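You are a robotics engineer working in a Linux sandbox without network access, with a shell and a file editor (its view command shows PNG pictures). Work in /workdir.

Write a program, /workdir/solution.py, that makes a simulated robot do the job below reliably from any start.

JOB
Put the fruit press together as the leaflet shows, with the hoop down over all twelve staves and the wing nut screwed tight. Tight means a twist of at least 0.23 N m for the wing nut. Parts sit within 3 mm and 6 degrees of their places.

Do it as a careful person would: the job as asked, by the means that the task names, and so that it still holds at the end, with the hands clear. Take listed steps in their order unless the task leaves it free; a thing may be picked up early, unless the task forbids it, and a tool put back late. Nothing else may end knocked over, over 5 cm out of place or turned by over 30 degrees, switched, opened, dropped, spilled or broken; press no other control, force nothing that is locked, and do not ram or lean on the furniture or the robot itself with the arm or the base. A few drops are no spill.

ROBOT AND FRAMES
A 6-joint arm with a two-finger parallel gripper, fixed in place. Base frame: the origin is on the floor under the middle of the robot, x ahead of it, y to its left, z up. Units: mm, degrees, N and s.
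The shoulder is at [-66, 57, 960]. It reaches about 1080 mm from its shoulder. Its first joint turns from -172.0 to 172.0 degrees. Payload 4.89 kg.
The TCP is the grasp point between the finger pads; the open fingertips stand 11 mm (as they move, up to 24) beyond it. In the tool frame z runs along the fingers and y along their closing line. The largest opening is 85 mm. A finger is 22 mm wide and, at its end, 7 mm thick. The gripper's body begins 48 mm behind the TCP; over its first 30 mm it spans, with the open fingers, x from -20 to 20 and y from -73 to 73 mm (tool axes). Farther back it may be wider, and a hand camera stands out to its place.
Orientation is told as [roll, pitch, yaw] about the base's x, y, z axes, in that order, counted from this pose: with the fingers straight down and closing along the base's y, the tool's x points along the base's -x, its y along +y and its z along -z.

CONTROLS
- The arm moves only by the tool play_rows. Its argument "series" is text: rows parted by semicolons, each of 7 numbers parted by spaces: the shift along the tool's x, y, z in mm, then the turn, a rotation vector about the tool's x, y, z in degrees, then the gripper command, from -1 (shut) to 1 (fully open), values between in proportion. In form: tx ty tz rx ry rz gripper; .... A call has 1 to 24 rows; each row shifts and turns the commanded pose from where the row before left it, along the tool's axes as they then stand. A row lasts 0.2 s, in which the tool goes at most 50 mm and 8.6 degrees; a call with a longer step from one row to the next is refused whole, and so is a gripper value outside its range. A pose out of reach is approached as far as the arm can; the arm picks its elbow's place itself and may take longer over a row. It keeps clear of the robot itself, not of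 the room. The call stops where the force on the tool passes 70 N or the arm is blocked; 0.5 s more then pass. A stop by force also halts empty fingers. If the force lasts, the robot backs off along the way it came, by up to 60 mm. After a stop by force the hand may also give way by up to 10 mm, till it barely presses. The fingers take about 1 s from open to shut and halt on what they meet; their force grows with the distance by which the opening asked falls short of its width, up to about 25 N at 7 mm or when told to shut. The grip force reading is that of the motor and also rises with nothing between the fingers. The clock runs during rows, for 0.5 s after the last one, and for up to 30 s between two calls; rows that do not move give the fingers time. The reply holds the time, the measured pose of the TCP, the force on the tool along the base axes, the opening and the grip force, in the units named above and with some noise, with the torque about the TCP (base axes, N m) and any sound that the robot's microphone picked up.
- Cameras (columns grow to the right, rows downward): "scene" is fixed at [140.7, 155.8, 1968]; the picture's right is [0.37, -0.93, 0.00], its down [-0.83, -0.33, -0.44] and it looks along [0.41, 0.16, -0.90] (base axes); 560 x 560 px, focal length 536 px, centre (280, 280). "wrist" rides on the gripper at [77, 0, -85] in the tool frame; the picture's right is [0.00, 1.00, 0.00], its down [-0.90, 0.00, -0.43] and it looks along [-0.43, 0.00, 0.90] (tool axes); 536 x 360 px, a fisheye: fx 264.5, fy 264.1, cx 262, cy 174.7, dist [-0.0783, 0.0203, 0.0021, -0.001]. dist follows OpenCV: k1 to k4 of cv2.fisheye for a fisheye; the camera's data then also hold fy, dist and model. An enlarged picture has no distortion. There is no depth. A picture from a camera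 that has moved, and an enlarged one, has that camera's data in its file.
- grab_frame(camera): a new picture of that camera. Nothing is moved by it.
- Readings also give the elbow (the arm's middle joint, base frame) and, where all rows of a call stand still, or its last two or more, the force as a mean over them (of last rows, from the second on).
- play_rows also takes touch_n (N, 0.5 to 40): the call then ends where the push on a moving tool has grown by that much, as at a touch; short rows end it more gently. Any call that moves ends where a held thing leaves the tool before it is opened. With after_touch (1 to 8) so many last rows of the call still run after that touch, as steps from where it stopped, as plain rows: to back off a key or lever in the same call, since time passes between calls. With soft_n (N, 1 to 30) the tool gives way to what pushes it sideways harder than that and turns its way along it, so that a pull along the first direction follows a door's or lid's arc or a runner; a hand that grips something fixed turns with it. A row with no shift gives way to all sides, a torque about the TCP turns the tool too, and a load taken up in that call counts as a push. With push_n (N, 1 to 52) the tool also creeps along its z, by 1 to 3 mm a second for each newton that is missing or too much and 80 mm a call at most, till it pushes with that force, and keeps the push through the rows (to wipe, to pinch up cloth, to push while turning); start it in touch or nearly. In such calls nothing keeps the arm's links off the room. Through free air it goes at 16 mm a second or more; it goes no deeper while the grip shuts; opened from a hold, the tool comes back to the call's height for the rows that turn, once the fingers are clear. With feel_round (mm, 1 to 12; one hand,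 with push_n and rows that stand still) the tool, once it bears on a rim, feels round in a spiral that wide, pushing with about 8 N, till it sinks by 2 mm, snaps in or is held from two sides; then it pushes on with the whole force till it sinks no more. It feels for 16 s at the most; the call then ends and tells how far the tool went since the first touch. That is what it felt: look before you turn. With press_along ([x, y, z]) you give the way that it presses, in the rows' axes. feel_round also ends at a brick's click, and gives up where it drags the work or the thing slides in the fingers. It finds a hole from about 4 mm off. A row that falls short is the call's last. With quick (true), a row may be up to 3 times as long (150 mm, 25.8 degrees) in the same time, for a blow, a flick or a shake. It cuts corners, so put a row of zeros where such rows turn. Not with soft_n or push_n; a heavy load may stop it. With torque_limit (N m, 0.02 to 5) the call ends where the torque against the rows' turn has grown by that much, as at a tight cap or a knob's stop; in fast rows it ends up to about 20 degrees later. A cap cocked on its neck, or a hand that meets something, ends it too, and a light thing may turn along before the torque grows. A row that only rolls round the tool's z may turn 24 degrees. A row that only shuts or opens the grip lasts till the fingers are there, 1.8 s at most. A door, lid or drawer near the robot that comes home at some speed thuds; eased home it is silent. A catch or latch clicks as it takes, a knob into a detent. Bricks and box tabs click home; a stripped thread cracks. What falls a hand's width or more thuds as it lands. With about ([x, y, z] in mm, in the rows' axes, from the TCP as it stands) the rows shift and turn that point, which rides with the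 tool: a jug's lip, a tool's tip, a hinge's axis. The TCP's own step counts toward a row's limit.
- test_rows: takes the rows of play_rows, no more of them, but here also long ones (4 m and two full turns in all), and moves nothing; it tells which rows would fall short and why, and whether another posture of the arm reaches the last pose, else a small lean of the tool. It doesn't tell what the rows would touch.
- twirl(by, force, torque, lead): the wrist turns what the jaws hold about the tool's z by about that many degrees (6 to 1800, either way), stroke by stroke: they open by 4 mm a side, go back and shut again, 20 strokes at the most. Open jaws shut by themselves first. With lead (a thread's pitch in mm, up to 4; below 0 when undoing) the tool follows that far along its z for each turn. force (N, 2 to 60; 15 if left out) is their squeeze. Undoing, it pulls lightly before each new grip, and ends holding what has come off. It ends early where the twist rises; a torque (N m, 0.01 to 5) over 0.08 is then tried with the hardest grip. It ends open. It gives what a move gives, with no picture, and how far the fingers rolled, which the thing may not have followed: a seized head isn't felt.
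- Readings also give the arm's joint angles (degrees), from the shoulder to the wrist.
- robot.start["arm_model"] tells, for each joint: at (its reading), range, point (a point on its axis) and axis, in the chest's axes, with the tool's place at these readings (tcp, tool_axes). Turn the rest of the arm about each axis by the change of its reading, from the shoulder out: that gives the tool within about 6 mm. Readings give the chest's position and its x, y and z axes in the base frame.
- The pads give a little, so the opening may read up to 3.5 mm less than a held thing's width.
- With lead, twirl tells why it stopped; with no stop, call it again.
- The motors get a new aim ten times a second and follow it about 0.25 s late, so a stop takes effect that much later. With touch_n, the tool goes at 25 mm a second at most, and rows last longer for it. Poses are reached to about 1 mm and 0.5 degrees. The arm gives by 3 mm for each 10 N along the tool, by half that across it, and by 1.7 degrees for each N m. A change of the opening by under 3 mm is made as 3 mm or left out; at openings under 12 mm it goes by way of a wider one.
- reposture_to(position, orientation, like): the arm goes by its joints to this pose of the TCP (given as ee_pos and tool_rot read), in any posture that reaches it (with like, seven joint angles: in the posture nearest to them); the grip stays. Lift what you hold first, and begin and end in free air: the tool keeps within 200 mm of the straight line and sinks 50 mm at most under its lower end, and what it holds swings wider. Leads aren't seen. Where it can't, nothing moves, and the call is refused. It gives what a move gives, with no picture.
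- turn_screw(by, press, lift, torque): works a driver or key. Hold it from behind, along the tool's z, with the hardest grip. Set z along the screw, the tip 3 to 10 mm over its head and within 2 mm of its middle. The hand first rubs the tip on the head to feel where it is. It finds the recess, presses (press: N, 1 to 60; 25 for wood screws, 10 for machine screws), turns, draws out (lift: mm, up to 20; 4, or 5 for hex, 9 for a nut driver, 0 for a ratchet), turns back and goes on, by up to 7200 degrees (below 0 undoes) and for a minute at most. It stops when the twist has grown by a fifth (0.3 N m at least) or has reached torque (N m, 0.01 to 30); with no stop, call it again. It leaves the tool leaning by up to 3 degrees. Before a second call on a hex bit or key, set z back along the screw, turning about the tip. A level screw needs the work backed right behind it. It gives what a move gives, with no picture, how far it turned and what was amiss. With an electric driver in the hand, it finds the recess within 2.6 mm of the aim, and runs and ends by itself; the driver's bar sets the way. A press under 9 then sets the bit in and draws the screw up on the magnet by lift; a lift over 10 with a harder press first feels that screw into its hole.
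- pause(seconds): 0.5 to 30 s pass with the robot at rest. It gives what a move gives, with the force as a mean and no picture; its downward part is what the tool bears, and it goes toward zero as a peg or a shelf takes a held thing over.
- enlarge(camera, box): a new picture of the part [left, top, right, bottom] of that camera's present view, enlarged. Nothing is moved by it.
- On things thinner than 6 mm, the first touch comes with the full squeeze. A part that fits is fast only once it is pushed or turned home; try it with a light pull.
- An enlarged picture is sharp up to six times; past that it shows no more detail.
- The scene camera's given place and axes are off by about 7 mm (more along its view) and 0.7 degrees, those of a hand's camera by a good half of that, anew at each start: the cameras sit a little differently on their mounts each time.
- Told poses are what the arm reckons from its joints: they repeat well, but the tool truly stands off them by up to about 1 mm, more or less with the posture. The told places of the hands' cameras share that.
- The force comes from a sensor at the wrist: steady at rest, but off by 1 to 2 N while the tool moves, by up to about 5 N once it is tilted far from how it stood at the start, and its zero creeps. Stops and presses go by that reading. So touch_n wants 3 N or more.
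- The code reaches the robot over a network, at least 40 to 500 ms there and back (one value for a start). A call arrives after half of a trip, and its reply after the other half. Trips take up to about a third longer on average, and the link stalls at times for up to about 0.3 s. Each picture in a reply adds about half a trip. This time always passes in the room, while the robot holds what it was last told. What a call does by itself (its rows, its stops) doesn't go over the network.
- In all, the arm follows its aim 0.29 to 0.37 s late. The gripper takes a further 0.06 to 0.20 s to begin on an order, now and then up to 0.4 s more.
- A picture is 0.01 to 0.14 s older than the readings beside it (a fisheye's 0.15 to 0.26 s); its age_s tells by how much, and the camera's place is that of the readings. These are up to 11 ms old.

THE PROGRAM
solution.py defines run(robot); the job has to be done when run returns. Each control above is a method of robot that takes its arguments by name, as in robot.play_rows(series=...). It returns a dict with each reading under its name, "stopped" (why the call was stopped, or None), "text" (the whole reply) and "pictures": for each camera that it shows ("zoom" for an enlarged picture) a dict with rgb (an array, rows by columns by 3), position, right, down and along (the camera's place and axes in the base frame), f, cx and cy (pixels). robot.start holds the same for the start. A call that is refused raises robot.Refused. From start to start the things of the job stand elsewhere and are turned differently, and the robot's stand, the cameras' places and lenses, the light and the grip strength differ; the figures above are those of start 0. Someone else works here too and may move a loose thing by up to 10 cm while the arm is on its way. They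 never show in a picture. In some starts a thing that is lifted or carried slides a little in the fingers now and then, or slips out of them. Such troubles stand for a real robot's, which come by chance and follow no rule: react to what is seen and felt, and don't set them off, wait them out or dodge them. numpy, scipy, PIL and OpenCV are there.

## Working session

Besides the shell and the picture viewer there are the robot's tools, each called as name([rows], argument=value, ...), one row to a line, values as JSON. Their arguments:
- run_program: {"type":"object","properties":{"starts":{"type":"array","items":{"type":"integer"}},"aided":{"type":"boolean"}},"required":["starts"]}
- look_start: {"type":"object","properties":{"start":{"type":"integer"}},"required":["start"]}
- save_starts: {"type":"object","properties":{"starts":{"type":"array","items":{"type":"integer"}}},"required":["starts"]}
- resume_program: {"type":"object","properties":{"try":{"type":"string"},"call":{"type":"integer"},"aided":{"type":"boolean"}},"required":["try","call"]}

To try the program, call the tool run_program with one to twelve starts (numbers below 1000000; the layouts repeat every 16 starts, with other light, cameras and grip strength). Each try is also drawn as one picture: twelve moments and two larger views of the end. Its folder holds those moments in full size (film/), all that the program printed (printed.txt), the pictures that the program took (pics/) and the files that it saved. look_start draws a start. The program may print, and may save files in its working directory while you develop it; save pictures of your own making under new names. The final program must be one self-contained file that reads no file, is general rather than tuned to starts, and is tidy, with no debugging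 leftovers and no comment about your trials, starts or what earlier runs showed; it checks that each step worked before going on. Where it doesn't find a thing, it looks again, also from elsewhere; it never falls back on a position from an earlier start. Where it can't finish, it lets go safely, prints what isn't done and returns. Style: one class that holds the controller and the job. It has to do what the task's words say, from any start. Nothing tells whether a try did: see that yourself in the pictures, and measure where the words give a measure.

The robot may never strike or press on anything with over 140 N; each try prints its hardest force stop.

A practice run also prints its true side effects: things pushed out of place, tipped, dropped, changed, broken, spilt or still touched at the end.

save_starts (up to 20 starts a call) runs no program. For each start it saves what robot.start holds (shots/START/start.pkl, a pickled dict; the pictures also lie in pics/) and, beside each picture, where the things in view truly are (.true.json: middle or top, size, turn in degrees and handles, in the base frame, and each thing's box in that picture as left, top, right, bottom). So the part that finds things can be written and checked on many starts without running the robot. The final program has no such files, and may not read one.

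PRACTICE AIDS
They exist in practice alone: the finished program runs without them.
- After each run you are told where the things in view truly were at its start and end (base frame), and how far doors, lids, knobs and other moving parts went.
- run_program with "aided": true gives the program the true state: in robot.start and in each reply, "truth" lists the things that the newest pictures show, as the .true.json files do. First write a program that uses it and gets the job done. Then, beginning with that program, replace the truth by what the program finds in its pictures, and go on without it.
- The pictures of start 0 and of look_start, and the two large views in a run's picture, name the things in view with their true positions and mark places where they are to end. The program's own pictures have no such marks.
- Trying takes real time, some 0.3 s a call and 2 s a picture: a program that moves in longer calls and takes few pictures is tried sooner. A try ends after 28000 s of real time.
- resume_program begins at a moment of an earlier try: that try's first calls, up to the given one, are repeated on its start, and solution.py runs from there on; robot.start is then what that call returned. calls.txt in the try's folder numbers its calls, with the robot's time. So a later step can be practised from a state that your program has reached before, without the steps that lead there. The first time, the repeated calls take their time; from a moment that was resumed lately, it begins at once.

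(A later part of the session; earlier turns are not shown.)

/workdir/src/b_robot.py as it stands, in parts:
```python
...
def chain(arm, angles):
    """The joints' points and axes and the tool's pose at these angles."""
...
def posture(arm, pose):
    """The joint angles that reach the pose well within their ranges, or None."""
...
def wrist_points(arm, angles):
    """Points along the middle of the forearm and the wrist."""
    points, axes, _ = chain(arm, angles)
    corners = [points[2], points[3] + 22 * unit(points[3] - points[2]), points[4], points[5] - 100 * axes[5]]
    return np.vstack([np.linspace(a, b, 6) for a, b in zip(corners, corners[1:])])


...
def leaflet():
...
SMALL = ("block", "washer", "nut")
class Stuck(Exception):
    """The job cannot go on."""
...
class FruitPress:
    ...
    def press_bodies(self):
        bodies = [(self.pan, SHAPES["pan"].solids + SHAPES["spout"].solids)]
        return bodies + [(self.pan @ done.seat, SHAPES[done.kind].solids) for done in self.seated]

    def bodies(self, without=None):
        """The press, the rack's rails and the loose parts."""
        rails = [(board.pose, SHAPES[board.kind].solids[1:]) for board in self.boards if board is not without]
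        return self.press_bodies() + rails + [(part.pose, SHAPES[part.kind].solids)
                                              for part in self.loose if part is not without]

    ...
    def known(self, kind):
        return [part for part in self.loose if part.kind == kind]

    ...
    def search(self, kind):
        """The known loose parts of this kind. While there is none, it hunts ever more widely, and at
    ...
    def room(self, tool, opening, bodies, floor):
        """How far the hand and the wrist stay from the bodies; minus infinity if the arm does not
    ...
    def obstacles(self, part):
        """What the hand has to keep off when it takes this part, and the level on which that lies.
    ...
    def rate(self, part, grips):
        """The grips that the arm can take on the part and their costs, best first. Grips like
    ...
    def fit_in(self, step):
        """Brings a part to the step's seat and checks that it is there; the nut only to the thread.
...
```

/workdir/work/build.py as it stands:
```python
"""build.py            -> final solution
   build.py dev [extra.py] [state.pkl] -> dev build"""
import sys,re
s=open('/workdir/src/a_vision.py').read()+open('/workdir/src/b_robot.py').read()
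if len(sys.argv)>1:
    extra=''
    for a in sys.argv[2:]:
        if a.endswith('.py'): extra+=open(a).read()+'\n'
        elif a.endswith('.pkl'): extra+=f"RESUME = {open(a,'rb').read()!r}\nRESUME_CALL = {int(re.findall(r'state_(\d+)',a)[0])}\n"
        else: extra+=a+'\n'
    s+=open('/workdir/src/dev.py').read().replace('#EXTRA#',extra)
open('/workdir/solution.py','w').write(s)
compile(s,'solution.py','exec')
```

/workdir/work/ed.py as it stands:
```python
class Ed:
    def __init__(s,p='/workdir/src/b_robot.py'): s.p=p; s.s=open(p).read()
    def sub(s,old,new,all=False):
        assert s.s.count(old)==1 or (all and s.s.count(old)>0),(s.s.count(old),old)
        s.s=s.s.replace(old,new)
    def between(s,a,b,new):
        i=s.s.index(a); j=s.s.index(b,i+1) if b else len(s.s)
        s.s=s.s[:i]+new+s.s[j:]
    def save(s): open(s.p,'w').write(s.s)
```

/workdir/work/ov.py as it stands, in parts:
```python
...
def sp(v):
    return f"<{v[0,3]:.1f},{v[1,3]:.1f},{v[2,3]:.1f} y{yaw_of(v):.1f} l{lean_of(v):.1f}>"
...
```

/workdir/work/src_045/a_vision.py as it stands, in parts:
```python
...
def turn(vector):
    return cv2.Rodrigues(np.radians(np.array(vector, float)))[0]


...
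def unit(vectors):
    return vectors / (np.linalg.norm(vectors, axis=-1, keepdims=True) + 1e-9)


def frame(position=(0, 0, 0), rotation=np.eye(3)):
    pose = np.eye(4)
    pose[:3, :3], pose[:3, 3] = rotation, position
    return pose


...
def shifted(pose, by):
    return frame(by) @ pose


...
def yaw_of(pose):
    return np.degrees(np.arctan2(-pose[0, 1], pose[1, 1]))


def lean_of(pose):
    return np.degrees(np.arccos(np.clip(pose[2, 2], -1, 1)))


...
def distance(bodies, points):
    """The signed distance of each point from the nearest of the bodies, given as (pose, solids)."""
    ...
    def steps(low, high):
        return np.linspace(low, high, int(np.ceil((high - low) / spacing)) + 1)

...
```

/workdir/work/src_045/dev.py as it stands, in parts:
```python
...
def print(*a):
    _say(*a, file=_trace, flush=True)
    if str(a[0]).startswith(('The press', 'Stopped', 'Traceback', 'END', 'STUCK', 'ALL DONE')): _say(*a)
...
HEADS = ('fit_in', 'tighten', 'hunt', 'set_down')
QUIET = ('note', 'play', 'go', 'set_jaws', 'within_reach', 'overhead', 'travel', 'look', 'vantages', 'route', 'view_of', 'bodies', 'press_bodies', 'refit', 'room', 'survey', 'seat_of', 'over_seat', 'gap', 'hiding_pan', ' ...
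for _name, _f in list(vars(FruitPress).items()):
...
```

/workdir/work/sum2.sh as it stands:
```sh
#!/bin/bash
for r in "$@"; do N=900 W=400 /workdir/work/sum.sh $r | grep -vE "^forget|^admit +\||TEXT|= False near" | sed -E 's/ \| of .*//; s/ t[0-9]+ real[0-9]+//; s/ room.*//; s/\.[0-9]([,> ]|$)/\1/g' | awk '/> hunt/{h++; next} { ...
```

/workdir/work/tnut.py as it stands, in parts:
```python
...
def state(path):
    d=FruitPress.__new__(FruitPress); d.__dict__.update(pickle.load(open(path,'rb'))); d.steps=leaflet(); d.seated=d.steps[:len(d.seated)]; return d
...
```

resume_program(try="046_start529", call=603)

```text
start 529: the program ran to its end; ended at 11833 s after 3527 calls; force stops 0; side effects: press nut on the floor; picture: runs/048_start529/film.png
truly, at the start (base frame, mm): fruit press pan middle [570.0, 238.0, 1008.0], turned -93.0 degrees; beech stave middle [515.0, 612.0, 962.0], turned -90.0 degrees; beech stave middle [515.0, 555.0, 962.0], turned -90.0 degrees; beech stave middle [515.0, 498.0, 962.0], turned -90.0 degrees; beech stave middle [575.0, 612.0, 962.0], turned -90.0 degrees; beech stave middle [575.0, 555.0, 962.0], turned -90.0 degrees; beech stave middle [575.0, 498.0, 962.0], turned -90.0 degrees; beech stave middle [635.0, 612.0, 962.0], turned -90.0 degrees; beech stave middle [635.0, 555.0, 962.0], turned -90.0 degrees; beech stave middle [635.0, 498.0, 962.0], turned -90.0 degrees; beech stave middle [695.0, 612.0, 962.0], turned -90.0 degrees; beech stave middle [695.0, 555.0, 962.0], turned -90.0 degrees; beech stave middle [695.0, 498.0, 962.0], turned -90.0 degrees; strainer disc middle [517.0, 43.0, 919.0], turned -90.0 degrees; pressing ram middle [526.0, -102.0, 955.0], turned 77.0 degrees; basket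 hoop middle [673.0, -71.0, 924.0], turned -90.0 degrees
truly, at the end (base frame, mm): fruit press pan middle [625.0, 215.0, 1008.0], turned -92.0 degrees; beech stave middle [669.0, 267.0, 994.0], turned 148.0 degrees; beech stave middle [688.0, 181.0, 994.0], turned -123.0 degrees; beech stave middle [633.0, 152.0, 994.0], turned -2.0 degrees; beech stave middle [607.0, 269.0, 994.0], turned -153.0 degrees; beech stave middle [698.0, 212.0, 994.0], turned -92.0 degrees; beech stave middle [664.0, 160.0, 994.0], turned -152.0 degrees; beech stave middle [574.0, 217.0, 994.0], turned -93.0 degrees; beech stave middle [638.0, 277.0, 994.0], turned 178.0 degrees; beech stave middle [691.0, 243.0, 994.0], turned 118.0 degrees; beech stave middle [602.0, 162.0, 994.0], turned 148.0 degrees; beech stave middle [580.0, 186.0, 994.0], turned 117.0 degrees; beech stave middle [583.0, 247.0, 994.0], turned -123.0 degrees; pressing ram middle [636.0, 215.0, 990.0], turned 109.0 degrees; basket hoop middle [636.0, 214.0, 1048.0], turned -63.0 degrees; round pressing block middle [636.0, 214.0, 1062.0], turned -77.0 degrees
Stopped: no nut was found. Not done: wing nut, tightening the wing nut.
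END real 14452.446031093597 sim 11832.4 calls 4130 pics 784 min j1 -60.5
```

```bash
cd /workdir; sed -i "s/'covered', 'pushes')/'covered', 'pushes', 'can_follow')/" src/dev.py; grep -v "can_follow\|track_pan\|play{}" runs/048_start529/trace.txt | head -70 | cut -c1-210; echo ...; N=70 W=170 work/sum2.sh 048_start529 | cut -c1-170
```

```text
#604 t0 real1 > fit_in(wing nut)
    #608 review(nut<767.7,513.8,902.2 y1.4 l14.5>s0.47) = view0
    #608 rate nut<767.7,513.8,902.2 y1.4 l14.5>s0.47 n9 cost 41 w28 o44 <758.4,514.6,934.2 y1.4 l30.7> room 5.7 0.2s
    remeasure nut <767.7,513.8,902.2 y1.4 l14.5> -> <768.5,514.8,901.5 y0.7 l13.3> = True near 0.70 view1
      REACH ['the forearm leant on something, up to 38 N']
      REACH ['the forearm leant on something, up to 22 N']
      REACH ['the forearm leant on something, up to 17 N']
    #616 grasp(nut<768.5,514.8,901.5 y0.7 l13.3>s0.47,ns) = True w28.1
  #616 pick(wing nut,[ns,ns,ns,ns,ns,ns,..]) = None
      TEXT ['heard: thud', 'stopped in row 5: the held thing left the tool; the commanded pose is now the measured one']
      #619 play_rows stopped=stopped in row 5: the held thing left the tool; the commanded pose is now the measured one {'heard': 'thud', 'hardest press of base, trunk or arm so far': '38 N'}
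  #633 locate(wing nut) = None
  #633 t1390 real58 > hunt([ 758.7  514.5 1148.6])
      admit  | of ['nut', 'up', 0.55] 
      admit nut<686.5,581.5,943.0 y-90.0 l58.9>s0.60 | of ['nut', 'stray', 0.36] 
      admit  | of ['nut', 'up', 0.32] [0.2, 0.2, 0.19, 0.18, 0.18]
  #649 hunt([ 758.7  514.5 1148.6]) = None
      #649 rate nut<686.5,581.5,943.0 y-90.0 l58.9>s0.60 NONE
          #649 rate nut<686.5,581.5,943.0 y-90.0 l58.9>s0.60 n8 cost 35 w68 o84 <701.0,580.9,948.0 y-3.0 l14.0> room 7.5 0.4s
          remeasure nut <686.5,581.5,943.0 y-90.0 l58.9> -> <686.3,581.3,943.7 y-89.8 l58.7> = True near 0.71 view9
          #657 grasp(nut<686.3,581.3,943.7 y-89.8 l58.7>s0.60,ns) = True w68.0
          #657 t1461 real144 > set_down(<-16.2,0.8,13.9 y-3.6 l90.0>)
            #663 t1475 play{'touch_n': 4} n14 ok=False <560.6,-81.3,935.6 y-153.6 l45.0> err[ 1.1 -0.2 14.4][-0.  -0.2 -0.1] F[ 0.3 -1.6 -0.7] M[0.17 0.05 -0.12] w68.0
          #665 set_down(<-16.2,0.8,13.9 y-3.6 l90.0>) = None
        #665 move_aside(nut<686.3,581.3,943.7 y-89.8 l58.7>s0.60) = True
      #665 make_room(nut<686.3,581.3,943.7 y-89.8 l58.7>s0.60) = True
        forget nut<686.3,581.3,943.7 y-89.8 l58.7>s0.60
    #665 stand_up(nut<686.3,581.3,943.7 y-89.8 l58.7>s0.60) = None
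      #665 rate nut<569.7,-76.3,922.9 y-158.4 l89.8>s1.00 n16 cost 5 w68 o84 <540.9,-91.0,935.0 y26.3 l32.2> room 35.1 0.3s
      remeasure nut <569.7,-76.3,922.9 y-158.4 l89.8> -> <573.4,-78.2,923.2 y-153.1 l89.7> = True near 0.54 view10
      #674 grasp(nut<573.4,-78.2,923.2 y-153.1 l89.7>s1.00,ns) = True w68.3
      #674 t1506 real181 > set_down()
      TEXT ['heard: thud, thud', 'stopped in row 19: the held thing left the tool; the commanded pose is now the measured one']
      #677 play_rows stopped=stopped in row 19: the held thing left the tool; the commanded pose is now the measured one {'heard': 'thud, thud', 'hardest press of base, trunk or arm so far': '38 N'}
  #691 locate(wing nut) = None
  #691 t1534 real208 > hunt([ 566.4  -83.8 1118.2])
      admit  | of ['nut', 'up', 0.55] 
      admit  | of ['nut', 'stray', 0.36] 
      admit  | of ['nut', 'up', 0.32] 
  #707 hunt([ 566.4  -83.8 1118.2]) = None
    #707 t1555 real250 > hunt([ 566.4  -83.8 1118.2])
      #719 trued [-0.5 -0.1 -1.4] [-0.1 -0.  -0.1] -> [-0.3  0.1  0.9]
        admit  | of ['nut', 'up', 0.55] 
        admit  | of ['nut', 'stray', 0.36] 
        admit  | of ['nut', 'up', 0.32] 
    #725 hunt([ 566.4  -83.8 1118.2]) = None
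    #725 t1605 real309 > hunt([ 758.7  514.5 1148.6])
      #729 trued [2.2 0.3 1.7] [ 0.  -0.3  0. ] -> [-0.2  0.2  0.2]
        admit  | of ['nut', 'up', 0.55] 
        admit  | of ['nut', 'stray', 0.36] 
        admit  | of ['nut', 'up', 0.32] 
    #743 hunt([ 758.7  514.5 1148.6]) = None
    #743 t1656 real377 > hunt([ 427.7  403.3 1130.9])
      #747 trued [-1.  -1.3 -0.7] [ 0.1  0.3 -0. ] -> [ 0.1  0.7 -0.2]
      #760 trued [-0.7 -1.  -0.9] [ 0.2  0.2 -0.2] -> [ 0.5 -0.3 -0.3]
        admit  | of ['nut', 'up', 0.55] 
        admit  | of ['nut', 'stray', 0.36] 
        admit  | of ['nut', 'up', 0.32] 
    #762 hunt([ 427.7  403.3 1130.9]) = None
    #762 t1713 real448 > hunt([ 556.8  371.8 1241.9])
        admit  | of ['nut', 'up', 0.55] 
        admit  | of ['nut', 'stray', 0.36] 
        admit  | of ['nut', 'up', 0.32] 
    #779 hunt([ 556.8  371.8 1241.9]) = None
    #779 t1767 real522 > hunt([578.8 441.  899.2])
      #783 trued [0.2 0.6 1.4] [ 0.4 -0.1  0.1] -> [-0.4 -0.1  0.3]
        admit  | of ['nut', 'up', 0.55] 
        admit  | of ['nut', 'stray', 0.36] 
        admit  | of ['nut', 'up', 0.32] 
    #797 hunt([578.8 441.  899.2]) = None
...
== 048_start529
#608 rate nut<767,513,902 y1 l14>s0.47 n9 cost 41 w28 o44 <758,514,934 y1 l30>
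REACH ['the forearm leant on something, up to 38 N']
REACH ['the forearm leant on something, up to 22 N']
REACH ['the forearm leant on something, up to 17 N']
#619 play_rows stopped=stopped in row 5: the held thing left the tool; the commanded pose is now the measured one {'heard': 'thud', 'hardest press of base, trunk or arm s
#633 locate(wing nut) = None
(1 hunts) admit nut<686,581,943 y-90 l58>s0.60
#649 rate nut<686,581,943 y-90 l58>s0.60 NONE
#649 rate nut<686,581,943 y-90 l58>s0.60 n8 cost 35 w68 o84 <701,580,948 y-3 l14>
#665 rate nut<569,-76,922 y-158 l89>s1.00 n16 cost 5 w68 o84 <540,-91,935 y26 l32>
#677 play_rows stopped=stopped in row 19: the held thing left the tool; the commanded pose is now the measured one {'heard': 'thud, thud', 'hardest press of base, trunk o
#691 locate(wing nut) = None
(8 hunts) admit nut<799,17,905 y-34 l28>s0.38
#832 rate nut<799,17,905 y-34 l28>s0.38 n12 cost 1510 w28 o44 <803,21,937 y118 l12>
(16 hunts) admit nut<653,203,899 y44 l0>s0.51
#1138 refind_pan() = view112
(16 hunts) admit nut<631,244,899 y43 l0>s0.37
#1440 refind_pan() = view180
(16 hunts) admit nut<631,272,899 y78 l0>s0.37
#1745 refind_pan() = view248
(7 hunts) admit nut<506,219,905 y166 l23>s0.37
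#1879 rate nut<506,219,905 y166 l23>s0.37 n21 cost 1076 w28 o44 <500,204,934 y15 l34>
#1886 grasp(nut<506,219,905 y166 l23>s0.37,ns) = False w43
(7 hunts) admit nut<606,250,899 y36 l0>s0.44
(7 hunts) admit nut<618,261,899 y76 l0>s0.39
(16 hunts) admit nut<623,283,899 y83 l0>s0.45
(7 hunts) admit nut<598,229,899 y40 l0>s0.36
(1 hunts) admit nut<600,361,903 y136 l7>s0.32
(7 hunts) admit nut<620,264,899 y71 l0>s0.43
#2729 play_rows stopped=stopped in row 3: the held thing left the tool; the commanded pose is now the measured one {'mean force': [0.08, -2.58, -1.94], 'hardest press of 
#2729 grasp(nut<620,264,899 y71 l0>s0.43,ns) = False w82
(16 hunts) admit nut<623,284,899 y81 l0>s0.49
#3015 grasp(nut<623,284,899 y81 l0>s0.49,ns) = False w84
(16 hunts) admit nut<624,286,899 y82 l0>s0.38
#3314 refind_pan() = view599
(16 hunts) admit nut<625,206,904 y81 l21>s0.37
#3600 rate nut<625,206,904 y81 l21>s0.37 n31 cost 1080 w28 o44 <625,194,930 y54 l27>
(28 hunts) #4112 refind_pan() = view779
(1 hunts) Stopped: no nut was found. Not done: wing nut, tightening the wing nut.
END real 14452.446031093597 sim 11832 calls 4130 pics 784 min j1 -60
```

```bash
cd /workdir/work; grep -n "leant" ../runs/04[0-8]_*/trace.txt ../runs/03[68]_*/trace.txt | cut -c1-120 | awk -F: '{print $1}' | uniq -c; cat > tfore.py <<'E'
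from tnut import *
d=state('../runs/048_start529/state_0616.pkl')
print('pan',sp(d.pan),'leaflet',d.leaflet[0][0][:3,3], 'tool',sp(d.tool))
goal=frame([759.2,515.6,933.5],d.tool[:3,:3])
for name,p in (('hover',d.tool),('goal',goal)):
    a=posture(d.arm,p); pts,ax,t=chain(d.arm,a); print(name,a); print(pts)
    w=wrist_points(d.arm,a)
    print(np.c_[w,distance(d.press_bodies(),w),distance(d.leaflet,w)])
E
python tfore.py; ls ../runs/048_start529/film; ls ../runs/048_start529/pics | head -5
```

```text
      3 ../runs/040_start437/trace.txt
      3 ../runs/048_start529/trace.txt
pan <578.7,241.1,899.3 y177.5 l0.0> leaflet [753.7 255.2 899.1] tool <757.8,514.1,986.3 y0.7 l148.7>
hover [ 31.8  43.8  63.9 135.2 105.7  27.2]
[[  60.     0.1  960. ]
 [ -12.8  117.3  960. ]
 [ 306.4  161.4 1266.6]
 [ 623.5  358.5 1147.1]
 [ 556.5  466.2 1147.1]
 [ 683.8  513.5 1107.7]]
[[ 306.4  161.4 1266.6  293.9  571.5]
 [ 373.4  203.1 1241.3  225.4  500.7]
 [ 440.4  244.7 1216.1  166.7  429.9]
 [ 507.3  286.3 1190.8  109.2  359. ]
 [ 574.3  327.9 1165.6   94.9  288.2]
 [ 641.3  369.5 1140.4  105.3  217.4]
 [ 641.3  369.5 1140.4  105.3  217.4]
 [ 624.3  388.9 1141.7  114.3  232.6]
 [ 607.4  408.2 1143.   126.1  247.9]
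 [ 590.4  427.6 1144.4  140.5  263.1]
 [ 573.5  446.9 1145.7  156.9  278.4]
 [ 556.5  466.2 1147.1  175.   293.6]
 [ 556.5  466.2 1147.1  175.   293.6]
 [ 571.6  475.6 1156.3  186.9  285.3]
 [ 586.7  485.  1165.5  199.7  277.4]
 [ 601.7  494.4 1174.7  213.4  269.7]
 [ 616.8  503.7 1183.9  227.7  262.5]
 [ 631.9  513.1 1193.2  242.5  255.7]]
goal [ 31.9  46.8  66.7 140.9 105.7  27.3]
[[  60.     0.1  960. ]
 [ -12.9  117.3  960. ]
 [ 319.5  169.8 1250.9]
 [ 624.6  359.7 1094.4]
 [ 557.6  467.4 1094.4]
 [ 684.9  514.7 1055.1]]
[[ 319.5  169.8 1250.9  272.3  552.3]
 [ 383.9  209.9 1217.8  199.7  479.8]
 [ 448.4  250.  1184.8  136.4  407.2]
 [ 512.8  290.1 1151.7   82.   334.7]
 [ 577.3  330.2 1118.7   59.9  262.2]
 [ 641.8  370.3 1085.7   74.1  189.6]
 [ 641.8  370.3 1085.7   74.1  189.6]
 [ 624.9  389.7 1087.4   85.9  205. ]
 [ 608.1  409.2 1089.2  100.7  220.3]
 [ 591.3  428.6 1090.9  117.9  235.7]
 [ 574.4  448.  1092.7  136.8  251. ]
 [ 557.6  467.4 1094.4  157.   266.4]
 [ 557.6  467.4 1094.4  157.   266.4]
 [ 572.7  476.8 1103.7  167.4  258.2]
 [ 587.7  486.2 1112.9  179.   250.3]
 [ 602.8  495.6 1122.1  191.7  242.8]
 [ 617.9  504.9 1131.3  205.3  235.8]
 [ 632.9  514.3 1140.5  219.6  229.2]]
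00_0s.png
01_138s.png
02_572s.png
03_1077s.png
04_1640s.png
05_2592s.png
06_3961s.png
07_4915s.png
08_6093s.png
09_7527s.png
10_10289s.png
11_11833s.png
1003_zoom.json
1003_zoom.png
1007_zoom.json
1007_zoom.png
1012_zoom.json
```

```bash
cd /workdir/work; cat > tfore2.py <<'E'
from tnut import *
def fore(d,p,bodies):
    a=posture(d.arm,p); pts,ax,t=chain(d.arm,a)
    line=np.linspace(pts[2],pts[3]+22*unit(pts[3]-pts[2]),60); g=distance(bodies,line)
    return g.min(), g.argmin()/59, line[g.argmin()]
d=state('../runs/048_start529/state_0616.pkl')
goal=frame([759.2,515.6,933.5],d.tool[:3,:3])
for z in (0,5,10): print(z,fore(d,shifted(goal,[0,0,z]),d.press_bodies()))
# least forearm distance at the grips and seats of finished tries
out=[]
for run in sorted(glob.glob('../runs/046_start5*')+glob.glob('../runs/043_start5*')):
    for f in sorted(glob.glob(run+'/state_*.pkl')):
        d=state(f)
        if not d.held: continue
        step=d.steps[len(d.seated)]
        if step.kind=='stave' and len(d.seated) not in (2,7,13): continue
        L=[(np.nan,)]
        z0=d.level+(0 if step.kind in SMALL else 10)
        goal=shifted(d.tool,[0,0,z0-(d.tool@d.held.pose)[2,3]])
        if posture(d.arm,goal) is None: continue
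        out.append((round(fore(d,goal,d.bodies()+d.leaflet)[0]),run[-12:],step.name,round(180-lean_of(goal))))
print(sorted(out)[:14])
E
timeout 500 python tfore2.py; grep -n -B6 -A3 "leant" ../runs/040_start437/trace.txt | cut -c1-200 | head -30
```

```text
0 (np.float64(55.997118349430394), np.float64(0.864406779661017), array([ 598.1,  343.1, 1108.1]))
5 (np.float64(59.97737629126376), np.float64(0.864406779661017), array([ 598. ,  343.1, 1112.7]))
10 (np.float64(63.98586552001068), np.float64(0.8813559322033898), array([ 603.4,  346.5, 1114.7]))
[(59, '043_start512', 'wing nut', 0), (60, '046_start528', 'wing nut', 0), (64, '046_start533', 'block 3', 10), (65, '043_start518', 'wing nut', 0), (66, '043_start517', 'block 3', 10), (68, '043_start520', 'wing nut', 0), (69, '043_start523', 'wing nut', 0), (71, '046_start531', 'wing nut', 15), (72, '043_start519', 'wing nut', 0), (73, '043_start518', 'block 3', 25), (74, '043_start513', 'wing nut', 11), (74, '043_start516', 'wing nut', 2), (74, '046_start524', 'wing nut', 0), (74, '046_start529', 'wing nut', 11)]
22-  #62 review(nut<333.1,-61.0,909.1 y-60.8 l0.0>s1.00) = view15
23-  #62 rate nut<333.1,-61.0,909.1 y-60.8 l0.0>s1.00 n18 cost 15 w68 o84 <340.4,-58.4,942.8 y19.2 l45.0> room 15.2 0.2s
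24-  remeasure nut <333.1,-61.0,909.1 y-60.8 l0.0> -> <333.3,-61.1,909.0 y-60.8 l0.0> = True near 0.76 view16
25-  #69 grasp(nut<333.3,-61.1,909.0 y-60.8 l0.0>s1.00,ns) = True w68.3
26-#69 pick(wing nut,[ns,ns,ns,ns,ns,ns,..]) = None
27-#69 t138 real197 > set_down(<0.0,0.0,14.0 y-0.0 l90.0>)
28:      REACH ['the wrist leant on something, up to 13 N']
29:      REACH ['the wrist leant on something, up to 20 N']
30-  #72 trued [ 2.3 -3.1  1.8] [0.3 0.4 0.3] -> [-0.9  0.4 -0.2]
31:      REACH ['the wrist leant on something, up to 13 N']
32-  #74 t148 play{'touch_n': 5} n4 ok=False <354.5,387.2,963.9 y90.1 l45.5> err[ 0.2 -0.4 27.1][-0.2 -0.5 -0.1] F[ 1.4  1.4 -0.1] M[-0.21 0.20 0.14] w68.3
33-#76 set_down(<0.0,0.0,14.0 y-0.0 l90.0>) = None
34-#76 DROP <354.9,387.9,989.4 y90.1 l45.8> nut<353.2,421.8,955.8 y10.4 l89.5>s1.00
```

```bash
cd /workdir/work; cat > e3.py <<'E'
from ed import Ed
e=Ed()
e.sub('''    return np.vstack([np.linspace(a, b, 6) for a, b in zip(corners, corners[1:])])''',
'''    return np.vstack([np.linspace(a, b, count) for a, b, count in zip(corners, corners[1:], (18, 6, 6))])''')
e.sub('''wrist[:, 2].min() - floor) - 58)''','''wrist[:, 2].min() - floor) - 65)''')
e.sub('''        self.hunts += 1
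''','''        self.hunts += 1
        if self.hunts > 36:
            raise Stuck("a lost part could not be retrieved")
''')
e.save()
E
python e3.py; cat > tnut2.py <<'E'
from tnut import *
def fore(d,p,bodies):
    a=posture(d.arm,p); w=wrist_points(d.arm,a); return distance(bodies,w).min()
def show(d,part,g):
    r=d.rate(part,g)
    if not r: return 'none'
    gr=r[0][1]; goal=part.pose@gr.pose
    return f"c{r[0][0]:5.0f} room{d.room(goal,gr.opening,*d.obstacles(part)):5.1f} arm{fore(d,goal,d.bodies(part)):4.0f} t{180-lean_of(gr.pose):3.0f} y{yaw_of(goal):4.0f}"
done=set()
for run in sorted(glob.glob('../runs/04[36]_start5*'))[::-1]:
    lay=int(run[-3:])%16; tr=open(run+'/trace.txt').read()
    if lay in done or 'fit_in(wing nut)' not in tr: continue
    done.add(lay); line=[]
    for name in ('block 3','washer','wing nut'):
        m=re.search(r'#(\d+) t\d+ real\d+ > fit_in\(%s\)'%name,tr)
        d=state(f'{run}/state_{int(m[1]):04d}.pkl'); step=d.steps[len(d.seated)]; k=d.known(step.kind)
        line.append(show(d,k[0],step.grips) if k else '-')
    print(f'{lay:2d}',' | '.join(line))
    if run.endswith('529'):
        p=k[0]; p.pose=frame([764.1,503.6,904.3],turn([0,25.5,0])@turn([0,0,-3.6])); p.stray=True
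        print('   slipped',show(d,p,step.grips))
E
timeout 550 python tnut2.py
```

```text
 5 c    8 room 22.7 arm  97 t 25 y -60 | c    0 room 43.8 arm 109 t  0 y  45 | c   35 room  7.3 arm 132 t 15 y  55
 4 c    4 room 21.4 arm 120 t 25 y  90 | c    0 room 31.5 arm  97 t  0 y  45 | c    3 room 18.8 arm  84 t  0 y -14
 3 c    8 room 18.6 arm 104 t 25 y -60 | c    2 room 23.5 arm 177 t  0 y  15 | c   14 room 15.2 arm  85 t  8 y -53
 2 c    3 room 18.2 arm 176 t 10 y  15 | c    0 room 43.1 arm 154 t  0 y  30 | c 1068 room -3.2 arm  93 t 25 y  12
 1 c    8 room 19.9 arm  89 t 25 y -60 | c    1 room 21.3 arm 120 t  0 y  15 | c   43 room  4.9 arm  75 t 35 y   1
   slipped c   50 room  2.6 arm  77 t 45 y  -3
 0 c    1 room 25.5 arm 142 t 10 y  -0 | c    0 room 34.2 arm 225 t  0 y  45 | c   44 room  3.3 arm  68 t  0 y  28
15 c    4 room 27.1 arm 174 t 10 y  90 | c    1 room 19.8 arm 149 t  0 y  45 | c 1067 room -3.9 arm  78 t 35 y  20
14 c    4 room 26.9 arm 191 t 10 y  90 | c    0 room 35.4 arm 129 t  0 y  30 | c   64 room -0.8 arm 174 t 25 y -59
13 c    3 room 20.9 arm 166 t 10 y  15 | c    1 room 19.2 arm 187 t  0 y  60 | c   35 room  6.7 arm 115 t  8 y  34
12 c    8 room 19.4 arm  97 t 25 y -60 | c    0 room 46.6 arm 112 t  0 y  30 | c    0 room 18.5 arm  84 t  0 y  28
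11 c    1 room 40.5 arm 105 t 10 y  45 | c    1 room 36.9 arm 196 t 10 y  45 | c   10 room 18.3 arm  93 t  8 y-118
10 c   13 room 14.6 arm 168 t 10 y  90 | c    7 room 20.2 arm  85 t 10 y -60 | c    0 room 18.8 arm 108 t  0 y  28
 9 c   14 room 14.9 arm  86 t 10 y  90 | c    0 room 29.2 arm  97 t  0 y  30 | c 1091 room-11.2 arm  76 t 15 y  61
 8 c    7 room 19.4 arm 101 t 10 y -60 | c    2 room 21.3 arm 165 t  0 y  75 | c   22 room 10.7 arm  76 t  0 y  28
 7 c    1 room 19.1 arm 118 t 10 y  -0 | c    0 room 28.8 arm 153 t  0 y  45 | c    7 room 19.5 arm 102 t  8 y -73
 6 c    6 room 22.4 arm  73 t 25 y  90 | c   20 room 13.5 arm 154 t 10 y 107 | c   27 room 11.1 arm  76 t 25 y -28
```

```bash
cd /workdir; cp -r src work/src_049; python work/build.py dev
```

```text
(no output)
```

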